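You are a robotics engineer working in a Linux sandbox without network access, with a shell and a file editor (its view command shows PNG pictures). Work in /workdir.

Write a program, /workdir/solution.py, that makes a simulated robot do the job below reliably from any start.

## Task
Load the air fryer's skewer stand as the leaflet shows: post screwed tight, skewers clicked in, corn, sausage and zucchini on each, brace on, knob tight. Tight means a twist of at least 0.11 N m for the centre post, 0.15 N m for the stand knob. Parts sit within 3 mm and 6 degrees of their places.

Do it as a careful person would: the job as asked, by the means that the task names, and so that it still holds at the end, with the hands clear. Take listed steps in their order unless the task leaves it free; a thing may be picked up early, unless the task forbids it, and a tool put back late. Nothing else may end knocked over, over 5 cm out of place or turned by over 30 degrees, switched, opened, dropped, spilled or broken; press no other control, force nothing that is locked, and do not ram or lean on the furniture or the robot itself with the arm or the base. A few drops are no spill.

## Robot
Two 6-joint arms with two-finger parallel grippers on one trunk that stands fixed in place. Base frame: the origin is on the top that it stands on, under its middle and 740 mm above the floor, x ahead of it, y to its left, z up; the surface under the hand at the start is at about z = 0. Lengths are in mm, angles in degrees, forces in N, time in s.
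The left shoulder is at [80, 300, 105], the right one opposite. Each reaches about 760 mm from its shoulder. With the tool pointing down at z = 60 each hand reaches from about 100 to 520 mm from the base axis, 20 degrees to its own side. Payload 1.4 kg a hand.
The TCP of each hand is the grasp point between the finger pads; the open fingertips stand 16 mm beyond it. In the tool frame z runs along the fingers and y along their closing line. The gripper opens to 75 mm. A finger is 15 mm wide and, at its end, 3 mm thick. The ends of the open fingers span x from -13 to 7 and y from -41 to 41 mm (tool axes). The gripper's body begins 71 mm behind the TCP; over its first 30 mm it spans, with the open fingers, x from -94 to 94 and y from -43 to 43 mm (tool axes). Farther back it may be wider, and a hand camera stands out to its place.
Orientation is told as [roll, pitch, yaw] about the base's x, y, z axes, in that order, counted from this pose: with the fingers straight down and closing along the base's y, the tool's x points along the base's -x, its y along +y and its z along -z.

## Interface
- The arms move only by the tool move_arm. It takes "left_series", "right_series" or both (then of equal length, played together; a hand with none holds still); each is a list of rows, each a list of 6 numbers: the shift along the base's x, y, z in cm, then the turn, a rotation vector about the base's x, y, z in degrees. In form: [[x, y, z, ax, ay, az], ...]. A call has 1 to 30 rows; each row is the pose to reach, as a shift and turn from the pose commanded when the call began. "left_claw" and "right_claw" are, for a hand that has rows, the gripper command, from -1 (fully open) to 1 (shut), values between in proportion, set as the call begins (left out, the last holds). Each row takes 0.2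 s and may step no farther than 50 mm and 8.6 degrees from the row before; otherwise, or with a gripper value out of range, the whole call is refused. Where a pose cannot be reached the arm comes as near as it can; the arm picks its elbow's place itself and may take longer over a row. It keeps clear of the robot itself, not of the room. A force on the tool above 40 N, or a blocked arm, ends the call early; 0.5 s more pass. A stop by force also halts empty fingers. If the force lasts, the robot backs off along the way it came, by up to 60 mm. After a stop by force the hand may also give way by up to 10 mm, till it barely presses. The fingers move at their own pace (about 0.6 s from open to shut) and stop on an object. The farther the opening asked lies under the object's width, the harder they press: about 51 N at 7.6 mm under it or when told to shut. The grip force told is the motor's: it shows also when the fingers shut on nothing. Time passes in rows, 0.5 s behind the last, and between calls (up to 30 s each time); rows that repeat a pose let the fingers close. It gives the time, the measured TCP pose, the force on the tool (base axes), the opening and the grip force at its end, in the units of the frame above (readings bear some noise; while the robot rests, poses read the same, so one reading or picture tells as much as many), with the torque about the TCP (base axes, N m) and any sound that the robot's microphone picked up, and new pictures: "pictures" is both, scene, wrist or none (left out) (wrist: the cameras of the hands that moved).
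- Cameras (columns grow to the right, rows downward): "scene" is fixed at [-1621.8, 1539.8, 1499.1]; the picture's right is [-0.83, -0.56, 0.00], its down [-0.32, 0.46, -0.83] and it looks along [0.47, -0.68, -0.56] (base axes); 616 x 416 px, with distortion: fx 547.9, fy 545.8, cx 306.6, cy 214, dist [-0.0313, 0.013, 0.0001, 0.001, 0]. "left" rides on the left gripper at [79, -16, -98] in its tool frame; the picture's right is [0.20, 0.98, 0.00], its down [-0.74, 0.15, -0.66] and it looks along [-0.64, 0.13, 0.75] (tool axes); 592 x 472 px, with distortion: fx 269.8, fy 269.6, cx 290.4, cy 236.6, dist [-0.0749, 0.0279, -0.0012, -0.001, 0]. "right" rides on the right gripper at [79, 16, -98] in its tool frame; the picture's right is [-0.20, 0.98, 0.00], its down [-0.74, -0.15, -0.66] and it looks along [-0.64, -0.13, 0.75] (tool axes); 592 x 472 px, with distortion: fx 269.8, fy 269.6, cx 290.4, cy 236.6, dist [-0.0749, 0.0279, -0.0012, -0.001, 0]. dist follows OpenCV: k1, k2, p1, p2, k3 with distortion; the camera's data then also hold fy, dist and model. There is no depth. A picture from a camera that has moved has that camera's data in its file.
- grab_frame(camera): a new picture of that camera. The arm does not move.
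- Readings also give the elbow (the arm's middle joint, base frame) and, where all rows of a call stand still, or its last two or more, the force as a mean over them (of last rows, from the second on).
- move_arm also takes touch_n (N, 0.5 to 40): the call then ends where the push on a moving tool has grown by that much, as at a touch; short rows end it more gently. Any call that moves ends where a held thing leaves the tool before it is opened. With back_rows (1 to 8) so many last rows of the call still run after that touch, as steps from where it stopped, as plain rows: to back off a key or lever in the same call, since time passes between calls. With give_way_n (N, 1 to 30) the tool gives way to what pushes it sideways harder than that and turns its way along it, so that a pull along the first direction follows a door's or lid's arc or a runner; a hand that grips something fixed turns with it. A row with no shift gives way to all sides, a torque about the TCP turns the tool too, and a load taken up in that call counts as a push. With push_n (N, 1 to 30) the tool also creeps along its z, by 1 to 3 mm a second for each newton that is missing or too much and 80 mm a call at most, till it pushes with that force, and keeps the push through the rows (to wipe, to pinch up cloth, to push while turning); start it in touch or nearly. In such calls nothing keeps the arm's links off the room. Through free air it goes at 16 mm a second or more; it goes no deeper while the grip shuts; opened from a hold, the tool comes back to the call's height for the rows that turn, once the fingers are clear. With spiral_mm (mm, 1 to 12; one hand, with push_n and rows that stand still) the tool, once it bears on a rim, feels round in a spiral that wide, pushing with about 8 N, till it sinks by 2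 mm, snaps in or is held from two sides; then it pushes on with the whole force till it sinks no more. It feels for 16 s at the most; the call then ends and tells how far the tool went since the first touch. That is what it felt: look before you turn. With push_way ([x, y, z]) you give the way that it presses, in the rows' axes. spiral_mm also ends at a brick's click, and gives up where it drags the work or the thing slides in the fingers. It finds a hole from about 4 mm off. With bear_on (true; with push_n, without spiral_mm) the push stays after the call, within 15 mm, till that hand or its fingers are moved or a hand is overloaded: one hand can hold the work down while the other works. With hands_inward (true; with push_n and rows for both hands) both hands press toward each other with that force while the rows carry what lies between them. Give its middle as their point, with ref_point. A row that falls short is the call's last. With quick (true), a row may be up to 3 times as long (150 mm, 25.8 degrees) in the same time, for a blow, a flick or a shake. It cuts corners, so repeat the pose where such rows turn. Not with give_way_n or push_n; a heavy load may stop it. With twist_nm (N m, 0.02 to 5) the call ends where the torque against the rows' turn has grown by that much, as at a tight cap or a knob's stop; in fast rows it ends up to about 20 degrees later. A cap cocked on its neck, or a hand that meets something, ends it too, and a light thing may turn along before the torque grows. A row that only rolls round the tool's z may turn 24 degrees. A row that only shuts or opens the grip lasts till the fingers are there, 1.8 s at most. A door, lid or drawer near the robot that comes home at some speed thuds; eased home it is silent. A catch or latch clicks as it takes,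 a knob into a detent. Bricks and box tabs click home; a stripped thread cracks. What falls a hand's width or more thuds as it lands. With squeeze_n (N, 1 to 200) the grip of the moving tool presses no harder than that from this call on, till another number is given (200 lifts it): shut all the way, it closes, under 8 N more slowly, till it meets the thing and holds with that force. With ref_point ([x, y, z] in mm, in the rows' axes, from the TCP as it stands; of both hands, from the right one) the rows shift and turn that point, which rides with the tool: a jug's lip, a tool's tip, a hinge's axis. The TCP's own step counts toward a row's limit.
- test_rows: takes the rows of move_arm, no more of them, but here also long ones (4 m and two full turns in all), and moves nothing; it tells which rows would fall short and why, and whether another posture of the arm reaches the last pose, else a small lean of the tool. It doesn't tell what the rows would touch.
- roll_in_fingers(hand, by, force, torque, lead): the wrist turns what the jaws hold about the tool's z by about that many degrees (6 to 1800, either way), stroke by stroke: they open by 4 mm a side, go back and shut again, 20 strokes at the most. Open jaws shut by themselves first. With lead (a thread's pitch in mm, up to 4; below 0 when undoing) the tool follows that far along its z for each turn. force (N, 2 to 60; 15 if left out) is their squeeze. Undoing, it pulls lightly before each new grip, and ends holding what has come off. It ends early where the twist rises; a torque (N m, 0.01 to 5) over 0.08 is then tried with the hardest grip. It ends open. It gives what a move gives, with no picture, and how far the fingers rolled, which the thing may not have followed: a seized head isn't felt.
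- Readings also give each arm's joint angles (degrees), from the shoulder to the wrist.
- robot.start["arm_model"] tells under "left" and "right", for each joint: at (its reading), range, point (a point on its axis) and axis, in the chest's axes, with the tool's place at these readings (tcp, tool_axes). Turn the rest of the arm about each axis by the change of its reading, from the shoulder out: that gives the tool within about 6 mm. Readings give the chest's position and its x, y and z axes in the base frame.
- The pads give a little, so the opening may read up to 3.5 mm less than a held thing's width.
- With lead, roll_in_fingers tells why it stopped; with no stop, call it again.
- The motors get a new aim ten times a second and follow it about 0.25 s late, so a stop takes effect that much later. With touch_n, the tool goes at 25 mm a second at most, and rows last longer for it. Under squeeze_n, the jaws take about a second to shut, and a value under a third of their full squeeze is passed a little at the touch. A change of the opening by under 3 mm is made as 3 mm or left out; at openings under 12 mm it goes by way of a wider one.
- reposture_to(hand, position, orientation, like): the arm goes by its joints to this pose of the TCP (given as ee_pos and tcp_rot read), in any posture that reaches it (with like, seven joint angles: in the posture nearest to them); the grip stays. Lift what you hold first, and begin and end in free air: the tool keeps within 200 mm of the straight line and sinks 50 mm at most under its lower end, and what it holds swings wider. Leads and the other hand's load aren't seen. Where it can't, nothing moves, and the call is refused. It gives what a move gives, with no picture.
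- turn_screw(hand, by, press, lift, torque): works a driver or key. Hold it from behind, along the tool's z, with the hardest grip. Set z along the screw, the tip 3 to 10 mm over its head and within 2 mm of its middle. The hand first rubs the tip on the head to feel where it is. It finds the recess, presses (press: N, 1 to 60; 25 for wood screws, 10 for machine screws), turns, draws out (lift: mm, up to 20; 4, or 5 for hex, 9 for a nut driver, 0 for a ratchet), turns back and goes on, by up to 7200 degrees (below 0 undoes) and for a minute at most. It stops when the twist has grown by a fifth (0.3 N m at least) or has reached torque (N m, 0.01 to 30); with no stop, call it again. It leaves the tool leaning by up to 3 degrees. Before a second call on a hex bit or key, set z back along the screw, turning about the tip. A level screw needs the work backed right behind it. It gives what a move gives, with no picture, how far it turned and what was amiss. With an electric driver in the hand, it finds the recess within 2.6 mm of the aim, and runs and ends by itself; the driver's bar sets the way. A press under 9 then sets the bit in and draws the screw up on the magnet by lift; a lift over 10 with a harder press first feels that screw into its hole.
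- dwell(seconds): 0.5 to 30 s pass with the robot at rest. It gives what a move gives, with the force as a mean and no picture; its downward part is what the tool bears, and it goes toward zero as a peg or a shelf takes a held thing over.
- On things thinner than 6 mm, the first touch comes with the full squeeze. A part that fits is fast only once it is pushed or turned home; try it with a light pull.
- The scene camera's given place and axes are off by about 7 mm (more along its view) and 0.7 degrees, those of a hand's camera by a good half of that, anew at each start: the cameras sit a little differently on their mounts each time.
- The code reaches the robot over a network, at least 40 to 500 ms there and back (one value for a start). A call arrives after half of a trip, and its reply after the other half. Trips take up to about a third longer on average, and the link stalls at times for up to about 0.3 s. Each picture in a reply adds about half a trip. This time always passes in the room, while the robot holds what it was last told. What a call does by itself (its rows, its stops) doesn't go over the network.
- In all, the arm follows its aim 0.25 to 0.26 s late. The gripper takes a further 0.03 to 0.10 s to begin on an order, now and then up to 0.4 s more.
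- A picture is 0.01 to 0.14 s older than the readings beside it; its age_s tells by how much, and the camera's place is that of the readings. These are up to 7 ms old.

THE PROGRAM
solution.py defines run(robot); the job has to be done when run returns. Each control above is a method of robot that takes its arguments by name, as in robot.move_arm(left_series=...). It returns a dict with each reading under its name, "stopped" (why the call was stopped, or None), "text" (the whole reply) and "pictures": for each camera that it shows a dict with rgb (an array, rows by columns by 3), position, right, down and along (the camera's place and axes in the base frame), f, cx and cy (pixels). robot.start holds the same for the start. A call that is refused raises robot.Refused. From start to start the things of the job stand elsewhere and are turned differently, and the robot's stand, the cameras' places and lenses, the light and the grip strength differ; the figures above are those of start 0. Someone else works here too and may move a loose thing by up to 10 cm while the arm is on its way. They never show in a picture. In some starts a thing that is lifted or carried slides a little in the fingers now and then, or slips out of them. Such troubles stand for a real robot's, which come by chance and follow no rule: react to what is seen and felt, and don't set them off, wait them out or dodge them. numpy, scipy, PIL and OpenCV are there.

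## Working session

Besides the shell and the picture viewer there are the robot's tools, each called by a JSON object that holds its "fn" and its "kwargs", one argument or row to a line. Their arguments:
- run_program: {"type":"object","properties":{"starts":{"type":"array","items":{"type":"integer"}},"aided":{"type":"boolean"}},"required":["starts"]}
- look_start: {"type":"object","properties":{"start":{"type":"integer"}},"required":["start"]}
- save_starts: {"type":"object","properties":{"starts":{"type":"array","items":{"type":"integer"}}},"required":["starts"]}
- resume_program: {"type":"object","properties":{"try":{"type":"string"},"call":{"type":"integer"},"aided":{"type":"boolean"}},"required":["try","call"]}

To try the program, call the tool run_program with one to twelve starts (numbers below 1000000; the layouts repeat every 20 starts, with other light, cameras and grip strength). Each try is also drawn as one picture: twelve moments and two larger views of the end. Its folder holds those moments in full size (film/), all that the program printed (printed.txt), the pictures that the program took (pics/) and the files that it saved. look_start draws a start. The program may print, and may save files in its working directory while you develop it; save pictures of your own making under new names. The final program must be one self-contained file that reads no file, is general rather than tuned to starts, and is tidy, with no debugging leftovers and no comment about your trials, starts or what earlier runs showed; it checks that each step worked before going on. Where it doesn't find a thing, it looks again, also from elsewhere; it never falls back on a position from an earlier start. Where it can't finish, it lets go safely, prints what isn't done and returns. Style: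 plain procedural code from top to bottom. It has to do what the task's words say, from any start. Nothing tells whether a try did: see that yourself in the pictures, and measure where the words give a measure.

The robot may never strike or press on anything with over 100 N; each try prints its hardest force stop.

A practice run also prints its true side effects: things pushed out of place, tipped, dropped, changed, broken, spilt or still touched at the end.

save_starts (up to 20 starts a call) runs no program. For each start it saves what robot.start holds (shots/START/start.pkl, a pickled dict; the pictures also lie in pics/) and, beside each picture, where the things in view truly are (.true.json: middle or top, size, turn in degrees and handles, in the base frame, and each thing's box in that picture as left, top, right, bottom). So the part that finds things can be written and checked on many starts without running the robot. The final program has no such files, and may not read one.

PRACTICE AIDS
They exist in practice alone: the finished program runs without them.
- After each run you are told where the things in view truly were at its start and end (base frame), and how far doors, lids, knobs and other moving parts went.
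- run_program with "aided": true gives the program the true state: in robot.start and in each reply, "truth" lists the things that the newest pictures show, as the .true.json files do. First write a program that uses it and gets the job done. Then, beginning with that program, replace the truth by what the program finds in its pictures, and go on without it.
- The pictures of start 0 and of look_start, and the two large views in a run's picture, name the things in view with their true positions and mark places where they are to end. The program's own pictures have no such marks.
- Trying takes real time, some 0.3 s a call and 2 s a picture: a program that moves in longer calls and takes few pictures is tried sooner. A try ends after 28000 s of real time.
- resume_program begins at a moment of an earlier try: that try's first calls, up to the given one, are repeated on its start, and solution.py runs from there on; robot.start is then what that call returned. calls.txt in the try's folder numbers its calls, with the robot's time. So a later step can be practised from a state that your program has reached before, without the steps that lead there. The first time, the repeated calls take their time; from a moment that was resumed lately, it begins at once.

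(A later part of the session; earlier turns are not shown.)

```bash
cd /workdir && cat src/20_move.py src/30_see.py
```

```text
# ---------------------------------------------------------------- moving

def call(control, **arguments):
    try:
        job.reply = getattr(job.robot, control)(**arguments)
    except job.robot.Refused as refusal:
        raise Setback(f"{control} was refused: {refusal}") from refusal
    job.heard += str(job.reply.get("heard", ""))
    return job.reply


def series(arm, postures):
    """The rows for some postures, with turns that run on past half a turn."""
    rows = [np.zeros(6)]
    for angles in postures:
        pose = forward(arm, angles)
        vector = turn_of(pose[:3, :3] @ arm.command[:3, :3].T)
        if np.linalg.norm(vector - rows[-1][3:]) > 180:
            vector -= 360 * unit(vector)
        rows.append(np.r_[(pose[:3, 3] - arm.command[:3, 3]) / 10, vector])
    return {arm.side + "_series": np.array(rows[1:]).tolist()}


def move(arm, postures, **options):
    """Commands up to 30 postures. False if the robot stopped on the way."""
    reply = call("move_arm", **series(arm, postures), **options)
    stopped = reply["stopped"] or "out of reach" in reply["text"]
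    arm.command = read_pose(arm) if stopped else forward(arm, postures[-1])
    return not stopped


def play(arm, postures, **options):
    """Commands any series of postures, with more in between where they lie far apart."""
    postures = [step for a, b in zip([commanded(arm), *postures], postures) for step in sweep(arm, a, b, 45, 8.2)]
    return all(move(arm, postures[first:first + 30], **options) for first in range(0, len(postures), 30))


def allowed(arm, postures):
    """Whether the robot would let the arm through these postures without meeting its own body."""
    rows = series(arm, postures[::-1][::len(postures) // 30 + 1][::-1])
    try:
        return "fall short" not in job.robot.test_rows(**rows)["text"]
    except job.robot.Refused:
        return False


def commanded(arm):
    return joint_angles(arm, arm.command)


def sweep(arm, start, end, pace=40.0, angle=7.5):
    """Postures from one to another, no more than a pace and an angle apart at the tool."""
    count = 1
    while True:
        postures = [start + (end - start) * k / count for k in range(count + 1)]
        poses = [forward(arm, angles) for angles in postures]
        steps = np.array([step_between(a, b) for a, b in zip(poses, poses[1:])])
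        excess = max(np.linalg.norm(steps[:, :3], axis=1).max() / pace,
                     np.linalg.norm(steps[:, 3:], axis=1).max() / angle)
        if excess <= 1:
            return postures[1:]
        count = max(count + 1, int(count * excess))


def wiggled(postures, first=2.0, last=2.0):
    """Adds a small to-and-fro to each joint, which keeps its friction from sticking."""
    sizes = np.linspace(first, last, len(postures))
    return [angles + WIGGLE * size * (-1) ** k for k, (angles, size) in enumerate(zip(postures, sizes))]


def fading(angles, count=12):
    return wiggled([angles] * count, 2.5, 0.9) + [angles]


def trust_reading(arm, share=0.7):
    """After settling in free air, the reading tells where the command truly lies."""
    arm.command = stepped(arm.command, share * step_between(arm.command, read_pose(arm)))


def set_opening(arm, width, squeeze=200):
    move(arm, [commanded(arm)] * 3, squeeze_n=squeeze, **{arm.side + "_claw": 1 - 2 * width / FULL_OPENING})


def straight(arm, start, end, pace):
    """Postures that take the tool along a straight line between two poses, or None."""
    step = step_between(start, end)
    count = int(max(np.linalg.norm(step[:3]) / pace, np.linalg.norm(step[3:]) / min(pace, 5))) + 1
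    postures = [solve(arm, stepped(start, step * k / count), 0.5) for k in range(1, count + 1)]
    return None if any(angles is None for angles in postures) else postures


def settle(arm, pose, within=0.6):
    """Brings the tool precisely to a nearby pose in free air."""
    goal = posture_for(arm, pose)
    for _ in range(3):
        play(arm, sweep(arm, commanded(arm), goal, 10) + fading(goal))
        trust_reading(arm)
        if np.linalg.norm(tool_pose(arm)[:3, 3] - pose[:3, 3]) < within:
            break


# ---------------------------------------------------------------- keeping clear of things

def surroundings(arm, without=()):
    """Everything that the hand must not touch: points on the things, and the boards as slabs."""
    other = other_arm(arm)
    other_hand = np.vstack([(solid.corners + solid.corners[:, None]).reshape(-1, 3) / 2
                            for solid in hand_solids(other, opening(other))])
    things = [thing for thing in job.things if thing not in without and thing is not arm.held]
    slabs = [(inverse(thing.pose @ frame(middle)), half) for thing in things for middle, half in SHAPES[thing.kind].slabs]
    return Record(points=np.vstack([cloud_of(things), job.fixed, carry(tool_pose(other), other_hand)]), slabs=slabs)


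def clearance(tool, solids, room, ease=1.0):
    """How near the hand comes to anything; gaps to the table and the boards count ease times. 60 is far."""
    corners = carry(tool, np.vstack([solid.corners for solid in solids]))
    gaps = [corners[:, 2].min()] + [(np.abs(carry(back, corners)) - half).max(1).min() for back, half in room.slabs]
    gap = min(60.0, ease * min(gaps))
    local = carry(inverse(tool), room.points)
    local = local[(local ** 2).sum(1) < 300 ** 2]
    for solid in solids:
        near = local[((local - solid.middle) ** 2).sum(1) < (solid.radius + gap) ** 2]
        if len(near):
            gap = min(gap, (near @ solid.faces[:, :3].T + solid.faces[:, 3]).max(1).min())
    return gap


def raised(arm, angles, height):
    """A posture with the tool that much higher, tilted forward if it has to be."""
    pose = shifted(true_pose(arm, angles), height * UP)
    level = turn(arm.axes[0] * angles[0]) @ arm.axes[1]
    for tilt in range(0, 45, 5):
        higher = solve(arm, frame(pose[:3, 3], turn(-tilt * level) @ pose[:3, :3]))
        if higher is not None:
            return higher
    return angles


def route(arm, start, goal, margin):
    """Postures that lead from one to the other with room to spare, or None."""
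    solids = hand_solids(arm, opening(arm), arm.held and arm.held.kind, arm.grip)
    around = surroundings(arm)

    def room(angles):
        return clearance(true_pose(arm, angles), solids, around)

    def leg(first, last, least):
        fine, postures, share = [first] + sweep(arm, first, last, 8), [], 0
        for angles in fine[1:]:
            gap = room(angles)
            if gap < least:
                return None
            share += 8 / np.clip(gap, 8, 32)
            if share >= 1:
                postures.append(angles)
                share = 0
        return postures + [last] * 2

    if room(goal) < margin:
        return None
    tight = min(margin, room(start) - 1.5)
    detours = [[]] + [[raised(arm, start, up), raised(arm, goal, down)]
                      for up, down in ((30, 30), (30, 70), (70, 30), (70, 70), (120, 70), (70, 120), (130, 130))]
    detours += [[raised(arm, start, 30), raised(arm, (start + goal) / 2 + job.random.normal(0, 1, 6) * [15, 20, 20, 0, 0, 0], 60),
                 raised(arm, goal, 30)] for _ in range(25)]
    for stops in detours:
        stops, postures = [start] + stops + [goal], [start]
        for k, (first, last) in enumerate(zip(stops, stops[1:])):
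            part = leg(first, last, margin if k else tight) if joint_room(arm, last) > 0 else None
            if part is None:
                break
            for angles in part:
                postures += sweep(arm, postures[-1], angles)
        else:
            return postures[1:]
    return None


def travel(arm, goal, margin=12, onward=()):
    """Moves the arm to a posture around whatever is in the way, if it can go onward from there."""
    if goal is None or any(angles is None for angles in onward):
        return False
    postures = route(arm, commanded(arm), goal, margin)
    return postures is not None and allowed(arm, [*postures, *onward]) and play(arm, postures)


def park(arm):
    """Draws the hand back to its own side, high over the table."""
    goal = np.array([-35.0, -25, 95, 80, 90, 0])
    if np.abs(commanded(arm) - goal).max() > 1:
        expect(any(travel(arm, goal, margin) for margin in (20, 8, 2)), f"the {arm.side} hand cannot draw back")
    if arm.held is None and opening(arm) < FULL_OPENING - 3:
        set_opening(arm, FULL_OPENING)


def rise(arm, height):
    """Takes the hand straight up by that much, or as far as it gets."""
    here = tool_pose(arm)
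    for height in np.arange(height, 0, -8.0):
        postures = straight(arm, here, shifted(here, height * UP), 5)
        if postures is not None:
            play(arm, postures)
            break


# ---------------------------------------------------------------- pictures

def take_view(arm):
    picture = job.robot.grab_frame(camera=arm.side)["pictures"][arm.side]
    return make_view(arm, picture, read_angles(arm), opening(arm))


def make_view(arm, picture, angles, width):
    view = Record(arm=arm, lens=picture, angles=angles, width=width, maps={})
    view.colour = cv2.GaussianBlur(picture["rgb"].astype(np.float32), (0, 0), 0.8)
    view.noise = float(np.median(np.linalg.norm(np.diff(view.colour, axis=1), axis=2)))
    place_view(view)
    return view


def place_view(view):
    view.tool = true_pose(view.arm, view.angles)
    view.pose = view.tool @ view.arm.mount
    view.hand = gripper_solids(view.width)
    view.beyond = []


def project(view, points):
    return through_lens(view.lens, (points - view.pose[:3, 3]) @ view.pose[:3, :3])


def through_lens(lens, local):
    depth = np.maximum(local[..., 2], 1.0)
    x, y = local[..., 0] / depth, local[..., 1] / depth
    k1, k2, p1, p2 = lens["dist"][:4]
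    square = np.minimum(x * x + y * y, 4.0)
    radial = 1 + k1 * square + k2 * square ** 2
    return np.stack([lens["f"] * (x * radial + 2 * p1 * x * y + p2 * (square + 2 * x * x)) + lens["cx"],
                     lens["fy"] * (y * radial + 2 * p2 * x * y + p1 * (square + 2 * y * y)) + lens["cy"]], -1)


def sample(image, pixels):
    pixels = np.asarray(pixels, np.float32)
    return cv2.remap(image, pixels[..., 0], pixels[..., 1], cv2.INTER_LINEAR, borderMode=cv2.BORDER_REPLICATE)


def in_picture(view, pixels, border=3):
    height, width = view.colour.shape[:2]
    return ((pixels > border) & (pixels < [width - 1 - border, height - 1 - border])).all(-1)


def hand_mask(view):
    if "hand" not in view.maps:
        mask = np.zeros(view.colour.shape[:2], np.uint8)
        for solid in view.hand:
            pixels = project(view, carry(view.tool, solid.corners))
            cv2.fillConvexPoly(mask, cv2.convexHull(np.round(pixels).astype(np.int32)), 1)
        view.maps["hand"] = cv2.dilate(mask, np.ones((9, 9), np.uint8)).astype(np.float32)
    return view.maps["hand"]


def behind_hand(eye, points, tool, solids, margin=1.2):
    """Which points a hand hides from an eye, or from each of many."""
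    eye = carry(inverse(tool), eye)[..., None, :]
    rays = carry(inverse(tool), points) - eye
    hidden = np.zeros(rays.shape[:-1], bool)
    for solid in solids:
        height = eye @ solid.faces[:, :3].T + solid.faces[:, 3] - margin
        slope = rays @ solid.faces[:, :3].T
        meet = -height / np.where(np.abs(slope) < 1e-9, 1e-9, slope)
        hidden |= np.where(slope < 0, meet, 0).max(-1) < np.where(slope >= 0, meet, 1).min(-1).clip(max=1)
    return hidden


def behind_thing(eye, points, thing, margin=-0.25):
    """Which points one of the thing's cylinders hides from an eye, or from each of many."""
    eye = carry(inverse(thing.pose), eye)[..., None, :]
    rays = carry(inverse(thing.pose), points) - eye
    climb = np.where(np.abs(rays[..., 2]) < 1e-6, 1e-6, rays[..., 2])
    hidden = np.zeros(climb.shape, bool)
    for x, y, radius, low, high in SHAPES[thing.kind].solids:
        ends = np.sort([(z - eye[..., 2]) / climb for z in (low - margin, high + margin)], axis=0).clip(0, 1)
        start, level = eye[..., :2] - (x, y), rays[..., :2]
        nearest = np.clip(-(level * start).sum(-1) / ((level ** 2).sum(-1) + 1e-9), *ends)
        distance = np.linalg.norm(start + level * nearest[..., None], axis=-1)
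        hidden |= (ends[1] > ends[0]) & (distance < radius + margin)
    return hidden


def top_view(view, image, centre, half, height, scale=1.0):
    """The picture redrawn as seen from straight above a level plane; x runs along the columns."""
    steps = np.arange(-half, half + 1e-6, scale)
    x, y = np.meshgrid(centre[0] + steps, centre[1] + steps)
    points = np.stack([x, y, np.full_like(x, height)], -1)
    pixels = project(view, points)
    return sample(image, pixels), in_picture(view, pixels) & (sample(hand_mask(view), pixels) < 0.5), points


# ---------------------------------------------------------------- fitting outlines to pictures

def outline(view, things, others=()):
    """The edges of some things that the camera can see, as rows of point, tangent and tint."""
    parts = []
    for thing in things:
        shape = SHAPES[thing.kind]
        eye = carry(inverse(thing.pose), view.pose[:3, 3])
        edges = [shape.edges]
        for x, y, radius, low, high, bevel in shape.drums:
            distance = np.hypot(eye[0] - x, eye[1] - y)
            for side in (-1, 1) if distance > 1.5 * radius and high - low > 6 else ():
                angle = np.arctan2(eye[1] - y, eye[0] - x) + side * np.arccos(radius / distance)
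                ends = [[x + radius * np.cos(angle), y + radius * np.sin(angle), z] for z in (low + bevel, high - bevel)]
                edges.append(line(*ends, spacing=2.5))
        edges = np.vstack(edges)
        parts.append(np.c_[carry(thing.pose, edges[:, :3]), edges[:, 3:6] @ thing.pose[:3, :3].T, edges[:, 6]])
    edges = np.vstack(parts)
    ahead = (edges[:, :3] - view.pose[:3, 3]) @ view.pose[:3, 2] > 30
    edges = edges[ahead & in_picture(view, project(view, edges[:, :3]))]
    for thing in [*things, *others]:
        edges = edges[~behind_thing(view.pose[:3, 3], edges[:, :3], thing)]
    for tool, solids in [(view.tool, view.hand), *view.beyond]:
        edges = edges[~behind_hand(view.pose[:3, 3], edges[:, :3], tool, solids)]
    return edges


def edge_normals(view, edges):
    pixels = project(view, edges[:, :3])
    along = unit(project(view, edges[:, :3] + 0.05 * edges[:, 3:6]) - pixels)
    return pixels, np.c_[-along[:, 1], along[:, 0]]


def slope_maps(view, blur):
    """For each tint, the way the picture changes at each pixel, as a vector of up to 127 steps."""
    if blur not in view.maps:
        slope = sum(part * cv2.Sobel(view.colour, cv2.CV_32F, *order, scale=1 / 8)
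                    for part, order in ((1, (1, 0)), (1j, (0, 1))))
        slope /= np.sqrt((np.abs(slope) ** 2).sum(2) + 6 * view.noise ** 2)[..., None]
        maps = [(slope ** 2).sum(2)] + [slope @ tint for tint in TINTS[1:]]
        maps = [cv2.GaussianBlur(np.dstack([part.real, part.imag]), (0, 0), blur) for part in maps]
        view.maps[blur] = np.round(np.clip(maps, -1, 1) * 127).astype(np.int8)
    return view.maps[blur]


def tally(view, things, shifts, blur, others):
    """How many points of the things' outline lie on a picture's edges at each of many shifts, and of how many."""
    edges = outline(view, things, others)
    if not len(edges):
        return np.zeros(len(shifts)), 0
    tints = edges[:, 6].astype(int)
    normals = edge_normals(view, edges)[1] @ [1, -1j]
    normals = np.where(tints == ANY, normals ** 2, normals * np.sign(tints))
    maps = slope_maps(view, blur)
    pixels = np.round(project(view, (edges[:, :3] + shifts[:, None]).astype(np.float32))).astype(int)
    columns, rows = pixels[..., 0].clip(0, maps.shape[2] - 1), pixels[..., 1].clip(0, maps.shape[1] - 1)
    slopes = maps[np.abs(tints), rows, columns].reshape(len(shifts), -1)
    return slopes @ np.c_[normals.real, -normals.imag].ravel().astype(np.float32) / 127, len(edges)


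def match(views, things, shifts, blur=1.0, others=()):
    """How well the things' outline follows the pictures' edges at each of many shifts."""
    totals, counts = zip(*[tally(view, things, shifts, blur, others) for view in views])
    return sum(totals) / (sum(counts) + 25)


def grid(*reaches, step):
    """All shifts within a reach along each axis."""
    axes = [np.arange(-int(reach / step), int(reach / step) + 1) * step for reach in reaches]
    return np.stack(np.meshgrid(*axes), -1).reshape(-1, 3)


def move_things(things, motion):
    for thing in things:
        thing.pose = motion @ thing.pose


def search(views, things, shifts, turns=((0, 0, 0),), blur=1.0, others=(), pivot=None):
    """Moves the things by the shift and the turn that match the pictures best; gives that match."""
    pivot, best = things[0].pose if pivot is None else pivot, (-np.inf, None)
    for vector in turns:
        motion = stepped(pivot, [0, 0, 0, *vector]) @ inverse(pivot)
        scores = match(views, [make_thing(thing.kind, motion @ thing.pose) for thing in things], shifts, blur, others)
        if scores.max() > best[0]:
            best = scores.max(), shifted(motion, shifts[scores.argmax()])
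    move_things(things, best[1])
    return best[0]


def slide(views, thing, reach, step, others):
    """Shifts a thing over the table to its best match, allowing each picture to be a little off; gives that match."""
    shifts, slips = grid(reach, reach, 0, step=step), grid(4, 4, 0, step=step)
    total, count = 0, 25
    for view in views:
        scores, edges = tally(view, [thing], shifts, 0.5 + step / 2, others)
        scores, strain = [values.reshape(int(np.sqrt(len(values))), -1) for values in (scores, (slips ** 2).sum(1))]
        total, count = total + grey_dilation(scores, structure=-0.006 * edges * strain), count + edges
    thing.pose = shifted(thing.pose, shifts[total.argmax()])
    return total.max() / count


def find_edges(view, pixels, normals, tints, reach):
    """The clearest colour step on each normal within reach: its offset and its strength."""
    offsets = np.arange(-reach - 1.5, reach + 1.6, 0.5)
    across = pixels[:, None] + offsets[None, :, None] * normals[:, None]
    colours = sum(sample(view.colour, across + k * normals[:, None, ::-1] * [1, -1]) for k in (-1.2, 0, 1.2)) / 3
    change = (colours[:, 3:-1] - colours[:, 1:-3] + 0.5 * (colours[:, 4:] - colours[:, :-4])) / 2
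    contrasts = TINTS[np.abs(tints)] * np.sign(tints)[:, None]
    strength = np.where((tints == ANY)[:, None], np.linalg.norm(change, axis=2),
                        np.einsum("ntc,nc->nt", change, contrasts))
    offsets = offsets[3:-3]
    before, middle, after = strength[:, :-2], strength[:, 1:-1], strength[:, 2:]
    peaks = np.where((middle >= before) & (middle >= after), middle, 0)
    best = np.argmax(np.sqrt(peaks.clip(0)) * (1 - 0.5 * (offsets / (reach + 0.5)) ** 2), axis=1)
    rows = np.arange(len(best))
    a, b, c = before[rows, best], middle[rows, best], after[rows, best]
    return offsets[best] + 0.25 * np.clip((a - c) / np.minimum(a - 2 * b + c, -1e-6), -2, 2), peaks[rows, best]


def fit(views, things, spread, pivot=None, reaches=(4, 3, 2, 2), others=()):
    """Moves the things as one body onto the pictures' edges; gives the share of the outline found.

    The spread tells how far they may lie off along and about the pivot's axes.
    """
    pivot = things[0].pose if pivot is None else pivot
    step, share = np.zeros(6), 0.0
    for reach in reaches:
        here = stepped(pivot, step)
        nudges = [stepped(pivot, step + 0.01 * change) @ inverse(here) for change in np.eye(6)]
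        rows = [np.zeros((0, 8))]
        for view in views:
            edges = outline(view, things, others)
            if len(edges):
                pixels, normals = edge_normals(view, edges)
                offsets, strength = find_edges(view, pixels, normals, edges[:, 6].astype(int), reach)
                slopes = [((project(view, carry(nudge, edges[:, :3])) - pixels) * normals).sum(1) / 0.01
                          for nudge in nudges]
                rows.append(np.c_[np.transpose(slopes), offsets, (strength / view.noise - 1).clip(0, 3) / 3])
        rows = np.vstack(rows)
        slopes, offsets, trust = rows[:, :6], rows[:, 6], rows[:, 7]
        change, prior = np.zeros(6), 1 / np.square(spread)
        for scale in (reach, reach / 2, reach / 4, reach / 4):
            weights = trust / (1 + ((offsets - slopes @ change) / scale) ** 2) / max(1, reach / 2) ** 2
            change = np.linalg.solve(slopes.T @ (slopes * weights[:, None]) + np.diag(prior),
                                     slopes.T @ (weights * offsets) - prior * step)
        step = step + change
        move_things(things, stepped(pivot, step) @ inverse(here))
        share = ((np.abs(offsets - slopes @ change) < 1) & (trust > 0.3)).sum() / (len(rows) + 10)
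    return share
```

```bash
cd /workdir && cat src/40_calibrate.py src/50_survey.py
```

```text
# ---------------------------------------------------------------- places to look from

def sample_outlooks(arm):
    """Notes many postures from which the camera looks down on the table, and the camera's poses."""
    postures = job.random.uniform([-50, -45, 35, 5, 40, -112], [70, 50, 125, 85, 140, 112], (8000, 6))
    cameras = np.array([true_pose(arm, angles) @ arm.mount for angles in postures])
    downward = (cameras[:, 2, 2] < -0.35) & (cameras[:, 2, 3] > 130)
    arm.postures, arm.cameras = postures[downward], cameras[downward]


def sharpness(arm, points, steepness=2):
    """How well each outlook shows each point: about its pixels per mm, or zero if hidden."""
    view = make_view(arm, job.robot.start["pictures"][arm.side], arm.at, FULL_OPENING)
    rays = (points - arm.cameras[:, None, :3, 3]).astype(np.float32)
    local = rays @ arm.cameras[:, :3, :3].astype(np.float32)
    pixels, distance = through_lens(view.lens, local), np.linalg.norm(rays, axis=2)
    seen = in_picture(view, pixels, 12) & (sample(hand_mask(view), pixels) < 0.5) & (local[..., 2] > 0.6 * distance)
    return seen * view.lens["f"] / np.maximum(distance, 180) * np.abs(rays[..., 2] / distance) ** steepness


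def go_to_best(arm, scores, margin=20):
    """Takes the arm to the best-scoring outlook that it can get to; gives its index."""
    for index in np.argsort(-scores)[:400]:
        if travel(arm, arm.postures[index], margin):
            return index
    raise Setback(f"the {arm.side} hand finds no place to look from")


def scan(arm, points, count):
    """Yields pictures that together show all the points well."""
    sharp, need = sharpness(arm, points).clip(max=1.0), np.ones(len(points))
    for _ in range(count):
        index = go_to_best(arm, sharp @ need * job.random.uniform(0.85, 1, len(sharp)))
        need *= 1 - 0.8 * sharp[index]
        sharp[np.linalg.norm(arm.cameras[:, :3, 3] - arm.cameras[index, :3, 3], axis=1) < 60] = 0
        yield take_view(arm)


# ---------------------------------------------------------------- finding the dish, calibrating the arms

def blueness(view):
    red, blue = view.colour[..., 0], view.colour[..., 2]
    return np.clip(((blue - red) / (blue + red + 20) - 0.05) / 0.15, -1, 1)


def spot_dish(view, centre, half):
    """The place of the blue disc within half of a centre, or None."""
    top, seen, points = top_view(view, blueness(view), centre, half + 100, 15, 2.0)
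    distance = np.hypot(*np.meshgrid(*[np.arange(-100, 101, 2.0)] * 2))
    pattern = ((distance > 66) & (distance < 90)) * 1.0 - ((distance > 90) & (distance < 100)) * 2.0
    scores = cv2.matchTemplate((top * seen).astype(np.float32), pattern.astype(np.float32), cv2.TM_CCORR)
    row, column = np.unravel_index(scores.argmax(), scores.shape)
    return points[row + 50, column + 50] * [1, 1, 0] if scores.max() > 0.3 * np.abs(pattern).sum() else None


def sight_dish(view, centre, half):
    """The dish's pose as one picture alone tells it, or None."""
    place = spot_dish(view, centre, half)
    if place is None:
        return None
    dish, loose = make_thing("dish", frame(place)), [20, 20, 20, 5, 5, 10]
    search([view], [dish], grid(6, 6, 18, step=3), grid(0, 0, 60, step=4), 2.0)
    share = fit([view], [dish], loose, reaches=(10, 8, 5, 3, 2, 2))
    return dish.pose if share > 0.6 else None


def calibrate_camera(arm, views):
    """Finds where the camera sits on the hand from the fingers, which all pictures show alike."""
    picture = dict(views[0].lens, rgb=np.mean([view.lens["rgb"] for view in views], axis=0))
    view = make_view(arm, picture, views[0].angles, FULL_OPENING)
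    view.hand = []
    fingers = make_thing("fingers", view.tool)
    search([view], [fingers], grid(8, 7, 13, step=1.0) @ view.pose[:3, :3].T)
    if fit([view], [fingers], [3, 3, 4, 0.25, 0.25, 0.25], view.pose) > 0.5:
        arm.mount = inverse(fingers.pose) @ view.pose


def calibrate_joints(arm):
    """Finds the joints' offsets and the base's tilt that make all sightings of the dish agree.

    A sighting is the joint readings with the dish's pose in the camera's frame. Gives the dish's
    pose and the number of sightings that fit.
    """
    foot = frame(arm.points[0])

    def misfit(unknown):
        arm.offset = np.r_[0, unknown[:5]]
        arm.base = stepped(foot, [0, 0, *unknown[5:8], 0]) @ inverse(foot)
        dish = frame([*unknown[8:10], 0], turn([0, 0, unknown[10]]))
        steps = np.array([step_between(dish, true_pose(arm, angles) @ arm.mount @ seen) for angles, seen in arm.sightings])
        steps[:, 5] = (steps[:, 5] + 60) % 120 - 60
        return np.r_[(steps / spreads).ravel(), unknown[:8] / [2, 2, 3, 3, 3, 2, 1, 1]]

    spreads = [[0.2 + np.linalg.norm(seen[:3, 3]) / 500] * 3 + [0.2] * 3 for _, seen in arm.sightings]
    last = true_pose(arm, arm.sightings[-1][0]) @ arm.mount @ arm.sightings[-1][1]
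    unknown = np.r_[arm.offset[1:], 0, 0, 0, last[:2, 3], heading_of(last)]
    for loss in ("soft_l1", "cauchy"):
        unknown = least_squares(misfit, unknown, loss=loss, f_scale=2.0).x
    misfits = np.abs(misfit(unknown)[:-8]).reshape(-1, 6).max(1)
    return frame([*unknown[8:10], 0], turn([0, 0, unknown[10]])), (misfits < 5).sum()


def calibrate(arm):
    """Looks at the dish from very different postures to learn how the arm's readings are off."""
    middle = np.array([300.0, 0, 0])
    sample_outlooks(arm)
    for view in scan(arm, middle + grid(120, 160, 0, step=40), 6):
        dish = sight_dish(view, middle, 260)
        if dish is not None:
            break
    expect(dish is not None, "the dish is not to be seen")
    views, arm.sightings = [view], [(view.angles, inverse(view.pose) @ dish)]
    while len(views) < 16:
        sharp = sharpness(arm, dish[:3, 3] + np.vstack([ring(12) * 100, SPOKES]))
        novelty = np.min([np.linalg.norm((arm.postures - view.angles) / [30, 25, 25, 20, 35, 80], axis=1)
                          for view in views], axis=0)
        go_to_best(arm, novelty * sharp.mean(1) * (sharp > 0).mean(1) ** 4)
        views.append(take_view(arm))
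        seen = sight_dish(views[-1], dish[:3, 3], 150)
        if seen is not None:
            dish = frame(seen[:3, 3] * [1, 1, 0])
            arm.sightings.append((views[-1].angles, inverse(views[-1].pose) @ seen))
        if len(arm.sightings) >= 5:
            calibrate_camera(arm, views)
            dish, fitting = calibrate_joints(arm)
            if fitting >= 5:
                sample_outlooks(arm)
                return dish
    raise Setback(f"the {arm.side} arm could not be calibrated")


def refine_calibration(arm):
    """Adds sightings from close above the dish, where the hand will work."""
    middle = job.dish.pose[:3, 3]
    for aside, tilt, height in ((-75, 5, 60), (-35, 20, 90), (0, 10, 50), (35, 5, 90), (75, 20, 70)):
        for extra in (0, 10, 20, 30):
            axes = tool_axes(bearing(arm, middle) + aside, tilt + extra)
            goal = solve(arm, frame(middle + height * UP - axes[:, 2] * [70, 70, 0] + axes[:, 0] * [15, 15, 0], axes))
            if goal is not None and travel(arm, goal, 15):
                view = take_view(arm)
                seen = sight_dish(view, middle, 120)
                if seen is not None:
                    arm.sightings.append((view.angles, inverse(view.pose) @ seen))
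                break
    return calibrate_joints(arm)[0]


def align_arms(dishes):
    """Shifts and swings both arms' bases so that they see the dish in one place; gives that pose."""
    def motions(unknown):
        return [stepped(frame(arm.points[0]), [x, y, 0, 0, 0, swing]) @ frame(-arm.points[0])
                for arm, (x, y, swing) in zip(job.arms, unknown.reshape(2, 3))]

    def misfit(unknown):
        step = step_between(*[motion @ dish for motion, dish in zip(motions(unknown), dishes)])
        return np.r_[5 * step[:2], (step[5] + 60) % 120 - 60, unknown / ([6, 6, 2.5] * 2)]

    corrections = motions(least_squares(misfit, np.zeros(6)).x)
    for arm, motion in zip(job.arms, corrections):
        arm.base = motion @ arm.base
    return corrections[1] @ dishes[1]


# ---------------------------------------------------------------- finding the loose things

TABLE_HUE = np.array([0.2, 0.3])
COUNTS = {"corn": 3, "sausage": 3, "zucchini": 3, "skewer": 3, "brace": 1, "post": 1, "knob": 1}
MIDDLES = {"corn": 9, "sausage": 9, "zucchini": 9, "skewer": 16, "knob": 9, "brace": 6, "post": 72}
BOARD_TOP, BOARD_CORNER = 10.0, 12.0
RACK_SLOTS = np.array([[50.0, y, 13.0] for y in (-66, -22, 22, 66)])


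def cover_mask(view, clouds):
    """The parts of a picture that some clouds of points cover."""
    mask = np.zeros(view.colour.shape[:2], np.uint8)
    for cloud in clouds:
        cloud = cloud[unit(cloud - view.pose[:3, 3]) @ view.pose[:3, 2] > 0.4]
        if len(cloud) > 2:
            cv2.fillConvexPoly(mask, cv2.convexHull(np.round(project(view, cloud)).astype(np.int32)), 1)
    return cv2.dilate(mask, np.ones((5, 5), np.uint8)).astype(np.float32)


def colour_maps(views, covers, extra):
    """For each kind, where the table seen from above has its colour; and the points of these maps."""
    total, weights = 0, 1e-6
    for view in views:
        top, seen, points = top_view(view, np.log(view.colour + 6), (300, 0), 640, 20, 2.0)
        seen &= sample(cover_mask(view, covers), project(view, points)) < 0.5
        seen &= np.abs(points[..., 0] - 320) < 230 + extra
        wood = top[seen & (np.abs(top[..., 0] - top[..., 2] - 0.65) < 0.3)]
        if len(wood) > 500:
            weight = seen * unit(view.pose[:3, 3] - points)[..., 2].clip(0) ** 4
            total, weights = total + (top - np.median(wood, axis=0)) * weight[..., None], weights + weight
    colour = total / weights[..., None]
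    tone = TABLE_HUE - np.diff(colour, axis=2)
    hue, depth = np.degrees(np.arctan2(tone[..., 1], tone[..., 0])), np.linalg.norm(tone, axis=2)
    dark = (colour.mean(2) < -0.35) & (depth < 0.3)
    metal = (depth < 0.2) & ~dark
    return {"corn": binary_fill_holes((np.abs(hue - 77) < 10) & (depth > 0.42)),
            "sausage": (np.abs(hue - 15) < 22) & (depth > 0.35),
            "zucchini": (np.abs(hue - 108) < 22) & (depth > 0.22),
            "knob": dark, "skewer": dark, "brace": metal, "post": metal}, points


def blobs(mask, points, radius, count):
    """The middles of the clearest patches of about some radius that are not yet accounted for."""
    mask = cv2.morphologyEx(mask.astype(np.float32), cv2.MORPH_TOPHAT, np.ones((35, 35)))
    for thing in job.things:
        if thing.kind in (*COUNTS, "dish"):
            for x, y, _ in (carry(thing.pose, SHAPES[thing.kind].edges[:, :3]) - points[0, 0]) / 2:
                cv2.circle(mask, (round(x), round(y)), 4, 0, -1)
    score = cv2.GaussianBlur(mask, (0, 0), radius / 3.5) - 0.8 * cv2.GaussianBlur(mask, (0, 0), radius)
    spots = []
    while len(spots) < count and score.max() > 0.2:
        spots.append(points[np.unravel_index(score.argmax(), score.shape)] * [1, 1, 0])
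        score[np.linalg.norm(points[..., :2] - spots[-1][:2], axis=2) < 25] = 0
    return spots


def best_views(views, place, count=4):
    def worth(view):
        pixels = project(view, place + ring(8) * 25)[None]
        ray = view.pose[:3, 3] - place
        seen = (in_picture(view, pixels) & (sample(hand_mask(view), pixels) < 0.5)).mean()
        return seen * ray[2] / (ray @ ray) * (unit(ray) @ view.pose[:3, 2] < -0.5)

    views = sorted(views, key=worth)[-count:]
    return [view for view in views if worth(view) >= 0.3 * worth(views[-1])]


def off_board(place):
    """How far a place lies outside the nearest board's rounded edge, and which way is out."""
    ways = [np.array([900.0, 0, 0])]
    for board in known("vegetable board") + known("skewer board"):
        local = carry(inverse(board.pose), place)
        excess = (np.abs(local) - SHAPES[board.kind].slabs[0][1] + BOARD_CORNER).clip(1e-3)
        ways.append(board.pose[:3, :3] @ (np.sign(local) * excess * [1, 1, 0]))
    way = min(ways, key=np.linalg.norm)
    return np.linalg.norm(way) - BOARD_CORNER, unit(way)


def resting_poses(kind, spot):
    """The ways in which a thing may stand, hang over a board's edge or lie with its middle at a spot.

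    Each comes with the least and the greatest distance off the board at which it is possible.
    """
    radius, middle = SHAPES[kind].radius, MIDDLES[kind]
    distance, outward = off_board(spot)
    ground = BOARD_TOP * (distance < 0)

    def placed(height, axes):
        return frame([*spot[:2], height], axes) @ frame(-middle * UP)

    if kind == "brace":
        return [(placed(ground + middle, turn(heading * UP)), -np.inf, np.inf) for heading in range(0, 120, 6)]
    if kind in ("post", "skewer"):
        poses = [(placed(RACK_SLOTS[0, 2] + middle, np.eye(3)), -np.inf, 0 if known("skewer board") else np.inf)]
    else:
        poses = [(placed(BOARD_TOP + middle, np.eye(3)), -np.inf, 0), (placed(middle, np.eye(3)), radius, np.inf)]
        for tilt in range(12, 40, 4):
            sine, cosine = np.sin(np.radians(tilt)), np.cos(np.radians(tilt))
            overhang = (BOARD_TOP / sine - radius) * cosine + middle * sine
            if BOARD_TOP / sine < 2.2 * radius:
                poses.append((placed(radius * sine + middle * cosine, turn(tilt * cross(UP, outward))), overhang, overhang))
    headings = range(0, 180, 20) if kind in FOODS else range(0, 360, 20 if kind == "knob" else 10)
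    lying = turn([0, {"post": 88, "skewer": 95}.get(kind, 90), 0])
    poses += [(placed(ground + radius, turn(heading * UP) @ lying), -np.inf, np.inf) for heading in headings]
    return [(pose, least, most) for pose, least, most in poses if least - 10 < distance < most + 10]


def middle_of(thing):
    return thing.pose @ frame(MIDDLES[thing.kind] * UP)


def lies(thing):
    return lean(thing.pose) > 60


def locate(views, kind, spot, reach, others):
    """The thing of some kind that best explains the pictures within reach of a spot."""
    views, best = best_views(views, spot), None
    others = [other for other in others if np.linalg.norm(other.pose[:3, 3] - spot) < 150]
    for reach, step in ((reach, 3), (5, 1)):
        trials = [make_thing(kind, frame(spot))]
        for pose, least, most in resting_poses(kind, spot):
            if best is None or np.trace(pose[:3, :3].T @ best.pose[:3, :3]) > 2.4:
                thing = make_thing(kind, pose)
                thing.score = slide(views, thing, reach, step, others) - 0.06 * lies(thing)
                distance = off_board(middle_of(thing)[:3, 3])[0]
                thing.score -= 0.005 * max(0, least - distance - 1, distance - most - 1) ** 1.5
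                trials.append(thing)
        best = max(trials, key=lambda thing: thing.score)
        spot = middle_of(best)[:3, 3]
    if kind == "brace" or lies(best):
        search(views, [best], grid(4, 4, 8, step=2), grid(12, 12, 0, step=4), 1.5, others, middle_of(best))
        fit(views, [best], [3, 3, 3, 4, 4, 3], middle_of(best), others=others)
        best.score = slide(views, best, 4, 1, others) - 0.06 * lies(best)
    return best


def find_flat(views, kind, spots, reach):
    """Notes the board or the leaflet where it best matches the pictures within reach of some spots."""
    trials = []
    for spot in spots:
        thing = make_thing(kind, frame(spot))
        trials.append((search(views, [thing], grid(reach, reach, 0, step=5), grid(0, 0, 16, step=4), 3.0), thing))
    thing = max(trials, key=lambda trial: trial[0])[1]
    search(views, [thing], grid(8, 8, 0, step=2), grid(0, 0, 3, step=1), 1.5)
    fit(views, [thing], [4, 4, 0.1, 0.01, 0.01, 2])
    if match(views, [thing], np.zeros((1, 3)), 2.0)[0] > 0.2 or not known(kind):
        job.things = [other for other in job.things if other.kind != kind] + [thing]


def known(kind):
    return [thing for thing in job.things if thing.kind == kind and not thing.mounted]


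def find_loose(views, kind, spots, mask, points):
    """Notes as many things of a kind as are still to be mounted, from the spots that match best in shape and colour."""
    wanted = COUNTS[kind] - sum(thing.kind == kind for thing in job.things)
    found, others = [], [thing for thing in job.things if thing.kind in COUNTS]
    for spot in spots:
        if sum(thing.score > 0.5 for thing in found) < wanted:
            thing = locate(views, kind, spot, 60 if kind == "brace" else 12, job.things)
            inside = np.linalg.norm(points[..., :2] - middle_of(thing)[:2, 3], axis=2) < min(SHAPES[kind].radius, 13)
            thing.score *= min(0.5 + mask[inside].sum() / (inside.sum() + 1), 1)
            log("found", kind, round(thing.score, 2), middle_of(thing)[:3, 3], round(lean(thing.pose)))
            found = sorted(found + [thing], key=lambda thing: -thing.score - 0.15 * (thing.score > 0.3 and not lies(thing)))
            found = [thing for k, thing in enumerate(found) if all(apart(thing, other) for other in found[:k] + others)]
    job.things += [thing for thing in found if thing.score > 0.25][:wanted]


def apart(thing, other):
    return np.linalg.norm(middle_of(thing)[:3, 3] - middle_of(other)[:3, 3]) > 15


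def read_table(views, extra=0):
    """Notes the leaflet, the boards and all loose things that the pictures show."""
    find_flat(views, "leaflet", [450, 0, 0] + grid(0, 180, 0, step=90), 50)
    right_views = [view for view in views if view.arm is job.right]
    find_flat(right_views, "vegetable board", [300, -260, 0] + grid(90, 90, 0, step=90), 50)
    covers = [cloud_of([thing]) for thing in job.things if thing.kind in (*COUNTS, "leaflet")] + job.plinths
    maps, points = colour_maps(views, covers, extra)
    for kind in COUNTS:
        spots = blobs(maps[kind], points, 12 if kind == "brace" else SHAPES[kind].radius, 10)
        if kind == "post":
            spots = [carry(board.pose, RACK_SLOTS[0]) * [1, 1, 0] for board in known("skewer board")] + spots
        find_loose(views, kind, spots, maps[kind], points)
        racked = [thing.pose[:3, 3] for thing in known("skewer") if not lies(thing)]
        if kind == "skewer" and len(racked) == 3:
            find_flat(views, "skewer board", [np.mean(racked, axis=0) - RACK_SLOTS[2]], 15)
    note("survey", views, job.things)


def forget_loose():
    job.things = [thing for thing in job.things if thing.mounted or thing.kind not in (*COUNTS, "unseen")]


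def survey(extra=0):
    """Looks the table over with both hands, some extra way beyond the boards; gives the pictures."""
    views = []
    for arm in job.arms[::-1]:
        park(other_arm(arm))
        middle = np.array([290, job.dish.pose[1, 3] + arm.sign * 260, 15])
        views += scan(arm, middle + grid(175 + extra, 250 + extra, 0, step=25), 7 + extra // 25)
    job.things = [thing for thing in job.things if thing.kind != "unseen"]
    read_table(views, extra)
    return views
```

```bash
cd /workdir && cat src/60_handle.py
```

```text
# ---------------------------------------------------------------- choosing a grip

PAD = np.array([-1.0, 0.0, 8.0])
PARTS = {
    "post": Record(tip=62.0, width=22.0, spare=14, squeeze=200, sway=3.0, seat=8.0, entry=10.0),
    "skewer": Record(tip=25.0, width=3.6, spare=18, squeeze=200, sway=0.2, seat=8.0, entry=10.0),
    "corn": Record(tip=4.0, width=43.0, spare=14, squeeze=6, sway=0.4, seat=30.0, entry=74.0),
    "sausage": Record(tip=4.0, width=33.0, spare=14, squeeze=6, sway=0.4, seat=48.0, entry=56.0),
    "zucchini": Record(tip=4.0, width=39.0, spare=14, squeeze=6, sway=0.4, seat=66.0, entry=38.0),
    "brace": Record(tip=4.5, width=26.0, spare=12, squeeze=200, sway=3.0, seat=90.0, entry=24.0),
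    "knob": Record(tip=4.0, width=30.0, spare=14, squeeze=200, sway=0.5, seat=102.0, entry=12.0),
}
TIGHT = {"post": 0.11, "knob": 0.15}
FASTENED = ("skewer", *TIGHT)
HEADINGS = np.arange(0, 360, 10)
LOOK_HEIGHT = 45.0


def grip_pose(kind, heading, tilt):
    """The tool's pose in a thing's own frame."""
    axes = tool_axes(heading, tilt)
    lowest = min(axes[2] @ (corner - PAD) for corner in (FINGER_FRONT[0] * [1, 0, 1], FINGER_BACK[0]))
    return frame((PARTS[kind].tip - lowest) * UP - axes @ PAD, axes)


def in_seat(thing, seat):
    step = step_between(job.dish.pose @ seat, thing.pose)
    return np.hypot(*step[:2]) < 5 and step[2] < PARTS[thing.kind].entry and lean(thing.pose) < 15


def rate_line(arm, tool, length, solids, around, ease=1.0):
    """How good a straight way up from a tool pose is: its clearance, cut down near the joints' limits."""
    rating = 15.0
    for height in np.linspace(length, 0, 2 + int(length / 20)):
        pose = shifted(tool, height * UP)
        angles = solve(arm, pose)
        if angles is None:
            return -np.inf
        rating = min(rating, clearance(pose, solids, around, ease), 2 * joint_room(arm, angles) - 3, angles[2] - 25)
        if rating < 0:
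            break
    return rating - 0.01 * abs(angles[5])


def rate_seat(arm, kind, seat, grip):
    """How well the hand can bring a thing to its seat, with the thing turned by each of the HEADINGS."""
    part = PARTS[kind]
    solids = hand_solids(arm, part.width + 10)
    around = surroundings(arm, [thing for thing in known(kind) if in_seat(thing, seat)])
    return np.array([rate_line(arm, stepped(job.dish.pose @ seat, [0, 0, 7, 0, 0, heading]) @ inverse(grip),
                               part.entry + 13, solids, around) for heading in HEADINGS])


def plan_grips(arm, thing, seat):
    """The grips with which the arm can both take a thing and seat it, each after its rating."""
    part, plans = PARTS[thing.kind], []
    solids, around = hand_solids(arm, part.width + part.spare), surroundings(arm, [thing])
    for tilt in range(-20, 61, 10):
        seating = rate_seat(arm, thing.kind, seat, inverse(grip_pose(thing.kind, 0, tilt)))
        if thing.kind == "brace":
            seating = np.tile(seating.reshape(3, -1).max(0), 3)
        elif thing.kind in TIGHT:
            seating[:] = np.min([np.roll(seating, k) for k in range(9)], axis=0).max()
        else:
            seating[:] = seating.max()
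        for heading, limit in zip(HEADINGS[seating > 0], seating[seating > 0]):
            tool = grip_pose(thing.kind, heading, tilt)
            taking = rate_line(arm, thing.pose @ tool, LOOK_HEIGHT, solids, around, 3.5)
            if taking > 0:
                plans.append((np.sqrt(taking * limit) - 0.08 * abs(tilt - 10), thing, inverse(tool)))
    return plans


# ---------------------------------------------------------------- picking things up

def glide(arm, start, end, pace):
    """Moves the tool along a straight line with its joints kept loose. False if it was stopped."""
    postures = straight(arm, start, end, pace)
    expect(postures is not None, f"the {arm.side} arm cannot reach that far")
    return play(arm, wiggled(postures[:-1], 2.3, 2.3) + postures[-1:])


def holds(arm):
    return arm.held is not None and opening(arm) > 1.3


def approach(kind, seat):
    """Takes an open hand over the thing of that kind that it can grip best; gives the arm, the thing and the grip."""
    part = PARTS[kind]
    things = [thing for thing in known(kind) if in_seat(thing, seat)] or known(kind)
    expect(things, f"no {kind} is to be seen")
    for arm in job.arms[::-1] if kind in FOODS else job.arms:
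        park(other_arm(arm))
        plans = [plan for thing in things for plan in plan_grips(arm, thing, seat)]
        set_opening(arm, part.width + part.spare)
        for rating, thing, grip in sorted(plans, key=lambda plan: -plan[0])[:60]:
            goal = thing.pose @ inverse(grip)
            inward = 4 * unit(arm.points[0] - goal[:3, 3])
            if travel(arm, solve(arm, shifted(goal, LOOK_HEIGHT * UP)), 4, [solve(arm, shifted(goal, inward), 0.5)]):
                log("plan", arm.side, kind, round(rating, 1), "tilt", round(180 - lean(grip)), "of", len(plans))
                return arm, thing, grip
    raise Setback(f"no hand can get to the {kind}")


def look_closely(arm, thing, seat):
    """Finds the thing under the hand afresh; tells whether it is still about as the grip was planned."""
    view, planned = take_view(arm), thing.pose
    others = [other for other in job.things if other is not thing]
    if in_seat(thing, seat):
        expect(measure_stand(view) > 0.4, "the stand is not where it was")
        seen = locate_in_seat(view, thing.kind, seat, others)
    else:
        seen = locate([view], thing.kind, middle_of(thing)[:3, 3], 15, others)
    sway = 3 if lean(seen.pose) > 1 else 0.4
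    share = fit([view], [seen], [3, 3, 1, sway, sway, 3], middle_of(seen), others=others)
    note("seen", view, [seen], share, seen.score)
    expect(share > 0.3 and seen.score > 0.25, f"the {thing.kind} is not where it was")
    alike = [stepped(seen.pose, [0, 0, 0, 0, 0, heading]) for heading in range(0, 360, 120 if thing.kind == "brace" else 1)]
    thing.pose = max(alike, key=lambda pose: np.trace(pose[:3, :3].T @ planned[:3, :3]))
    change = step_between(planned, thing.pose)
    return np.linalg.norm(change[:3]) < 10 and np.linalg.norm(change[3:]) < 6


def take_hold(kind, seat):
    """Grips a thing of that kind where it is; gives the arm."""
    part = PARTS[kind]
    for _ in range(3):
        arm, thing, grip = approach(kind, seat)
        if look_closely(arm, thing, seat):
            break
    goal = thing.pose @ inverse(grip)
    expect(glide(arm, tool_pose(arm), goal, 5), f"the hand bumped beside the {kind}")
    settle(arm, goal, 1.5)
    expect(np.linalg.norm(tool_pose(arm)[:3, 3] - goal[:3, 3]) < 6, f"the hand does not get down beside the {kind}")
    set_opening(arm, 0, part.squeeze)
    call("dwell", seconds=0.5)
    log("gripped", state(arm))
    if abs(opening(arm) - part.width + 0.8) > 1.3 + 0.07 * part.width:
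        set_opening(arm, part.width + part.spare)
        raise Setback(f"the fingers missed the {kind}")
    arm.held, arm.source = thing, tool_pose(arm)
    arm.grip, arm.sway = inverse(arm.source) @ thing.pose, 3.0 if lean(thing.pose) > 3 else part.sway
    return arm


def lift(arm, seat):
    height = 35.0
    if in_seat(arm.held, seat):
        height = PARTS[arm.held.kind].entry + 15 - offset_from(arm, seat)[2]
    expect(glide(arm, arm.source, shifted(arm.source, height * UP), 3) and holds(arm), f"the {arm.held.kind} did not come up")


def let_go(arm):
    """Opens the fingers and takes the hand straight up, over the top of the stand."""
    thing = arm.held
    thing.pose = tool_pose(arm) @ arm.grip
    set_opening(arm, PARTS[thing.kind].width + 10)
    arm.held = arm.grip = None
    rise(arm, max(132 - tool_pose(arm)[2, 3], 25))


def put_back(arm):
    """Sets the held thing down where it was taken from."""
    above = shifted(arm.source, max(125 - arm.source[2, 3], 35) * UP)
    if any(travel(arm, solve(arm, pose), 2) for pose in (shifted(arm.source, 35 * UP), above)):
        glide(arm, tool_pose(arm), shifted(arm.source, 15 * UP), 3)
        settle(arm, shifted(arm.source, 15 * UP))
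        glide(arm, tool_pose(arm), shifted(arm.source, -2 * UP), 0.8)
    else:
        height = cloud_of([make_thing(arm.held.kind, tool_pose(arm) @ arm.grip)])[:, 2].min()
        glide(arm, tool_pose(arm), shifted(tool_pose(arm), -height * UP), 2)
    let_go(arm)


# ---------------------------------------------------------------- lining a held thing up with its seat

def stand():
    return [job.dish] + [thing for thing in job.things if thing.mounted]


def measure_stand(view):
    """Finds the stand in a picture; gives the share of its outline seen."""
    others = [thing for thing in job.things if thing not in stand()]
    level = frame([*job.dish.pose[:2, 3], 0], turn([0, 0, heading_of(job.dish.pose)]))
    move_things(stand(), level @ inverse(job.dish.pose))
    search([view], stand(), grid(6, 6, 3, step=1.0), grid(0, 0, 3, step=1.5), 1.0, others)
    return fit([view], stand(), [3, 3, 2, 0.4, 0.4, 3], None, (3, 2, 2), others)


def find_stand(arm):
    """Looks for the stand, which may have been moved."""
    for view in scan(arm, job.dish.pose[:3, 3] + grid(160, 160, 0, step=40), 5):
        place = spot_dish(view, job.dish.pose[:3, 3], 130)
        if place is not None:
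            move_things(stand(), frame(place - job.dish.pose[:3, 3]))
            search([view], stand(), grid(8, 8, 0, step=2), grid(0, 0, 56, step=4), 2.0)
            if measure_stand(view) > 0.5:
                return
    raise Setback("the stand is not to be seen")


def locate_in_seat(view, kind, seat, others):
    """The thing of some kind that best explains a picture at a seat or on its way down to it."""
    thing = make_thing(kind, job.dish.pose @ seat)
    shifts = np.arange(-5, PARTS[kind].entry + 2)[:, None, None] * UP + grid(1, 1, 0, step=1)
    thing.score = search([view], [thing], shifts.reshape(-1, 3), others=others)
    return thing


def take_side_view(arm):
    """A picture from the other hand, placed so that it shows the stand where this hand saw it."""
    view, before = take_view(other_arm(arm)), job.dish.pose
    view.beyond = [(tool_pose(arm), hand_solids(arm, opening(arm)))]
    share = measure_stand(view)
    note("side stand", view, stand(), share)
    motion = before @ inverse(job.dish.pose)
    move_things(stand(), motion)
    view.pose, view.tool = motion @ view.pose, motion @ view.tool
    expect(share > 0.4, "the other hand does not see the stand")
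    return view


def watch(watcher, thing, sight, hands=()):
    """Sets a hand where it sees a thing at the stand across some line of sight, past the hands (pose and solids)."""
    points = cloud_of([thing])
    points = np.vstack([carry(job.dish.pose, ring(12) * 90 + 16 * UP), points[::len(points) // 24]])
    eyes, middle = watcher.cameras[:, :3, 3], points[12:].mean(0)
    sharp = sharpness(watcher, points, 0)
    for tool, solids in hands:
        sharp *= ~behind_hand(eyes, points, tool, solids)
    for other in stand():
        sharp *= ~behind_thing(eyes, points, other)
    across = np.linalg.norm(np.cross(unit(middle - eyes), unit(sight)), axis=1)
    steep = np.clip(2 * unit(eyes - job.dish.pose[:3, 3])[:, 2], 0, 1)
    variety = job.random.uniform(0.8, 1, len(eyes))
    go_to_best(watcher, sharp[:, 12:].mean(1) * (sharp[:, :12] > 0).mean(1) * across * steep ** 2 * variety, 35)


def measure_hold(arm):
    """Finds the stand, and how the held thing sits between the fingers, in pictures from both hands."""
    thing, view = arm.held, take_view(arm)
    expect(holds(arm), f"the {thing.kind} slipped out of the fingers")
    thing.pose = view.tool @ arm.grip
    share = measure_stand(view)
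    note("own stand", view, stand(), share)
    expect(share > 0.4, "the stand is not where it was")
    views = [view, take_side_view(arm)]
    across = view.tool[:3, 1]
    along = unit(cross(across, thing.pose[:3, 2]))
    pivot = frame(carry(view.tool, PAD), np.transpose([along, across, cross(along, across)]))
    others = [other for other in job.things if other is not thing]
    sway = arm.sway
    search(views, [thing], grid(5, 2, 7, step=1.0) @ pivot[:3, :3].T, grid(0, 2 * sway, 0, step=2), 1.0, others, pivot)
    share = fit(views, [thing], [2, 1, 2, sway / 3, sway, 3], pivot, (3, 2, 2), others)
    note("held", views, [thing], share)
    expect(share > 0.3, f"the {thing.kind} is not seen in the fingers")
    log("slid", thing.kind, step_between(arm.grip, inverse(view.tool) @ thing.pose))
    arm.grip = inverse(view.tool) @ thing.pose


def holding_at(arm, seat, height, heading=0.0):
    """The tool's pose that has the held thing at some height over its seat."""
    return stepped(job.dish.pose @ seat, [0, 0, height, 0, 0, heading]) @ inverse(arm.grip)


def offset_from(arm, seat):
    return step_between(job.dish.pose @ seat, tool_pose(arm) @ arm.grip)


def in_sight(arm, seat, heading):
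    """The share of the held thing's foot that the stand leaves in its own camera's view, just over the seat."""
    tool, cloud = holding_at(arm, seat, PARTS[arm.held.kind].entry + 5, heading), SHAPES[arm.held.kind].cloud
    eye, points = (tool @ arm.mount)[:3, 3], carry(tool @ arm.grip, cloud[cloud[:, 2] < 23])
    return 1 - np.any([behind_thing(eye, points, other, 3) for other in stand()], axis=0).mean()


def line_up(arm, seat):
    """Carries the held thing over its seat and has the other hand watch; gives the seat, turned as suits the hand."""
    kind, part = arm.held.kind, PARTS[arm.held.kind]
    park(other_arm(arm))
    ratings = rate_seat(arm, kind, seat, arm.grip)
    if kind == "brace":
        ratings[HEADINGS % 120 > 0] = -np.inf
    elif kind in TIGHT:
        ratings = np.min([np.roll(ratings, k) for k in range(9)], axis=0)
    ratings *= [0.1 + in_sight(arm, seat, heading) for heading in HEADINGS]
    expect(ratings.max() > 0, f"there is no room to seat the {kind}")
    seat = stepped(seat, [0, 0, 0, 0, 0, HEADINGS[ratings.argmax()]])
    expect(travel(arm, solve(arm, holding_at(arm, seat, part.entry + 20)), 5), f"the {kind} did not get to the stand")
    tool = holding_at(arm, seat, part.entry + 8)
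    held, hand = make_thing(kind, tool @ arm.grip), (tool, hand_solids(arm, opening(arm)))
    watch(other_arm(arm), held, (middle_of(held) - tool @ arm.mount)[:3, 3], [hand])
    return seat


def aim(arm, seat):
    """Measures and corrects until the held thing hangs just over the seat."""
    for _ in range(5):
        measure_hold(arm)
        goal = holding_at(arm, seat, PARTS[arm.held.kind].entry + 5)
        change = step_between(tool_pose(arm), goal)
        log("offset", offset_from(arm, seat), "change", change)
        settle(arm, goal)
        if np.linalg.norm(change[:3]) < 3.5 and np.linalg.norm(change[3:]) < 1.5:
            break
```

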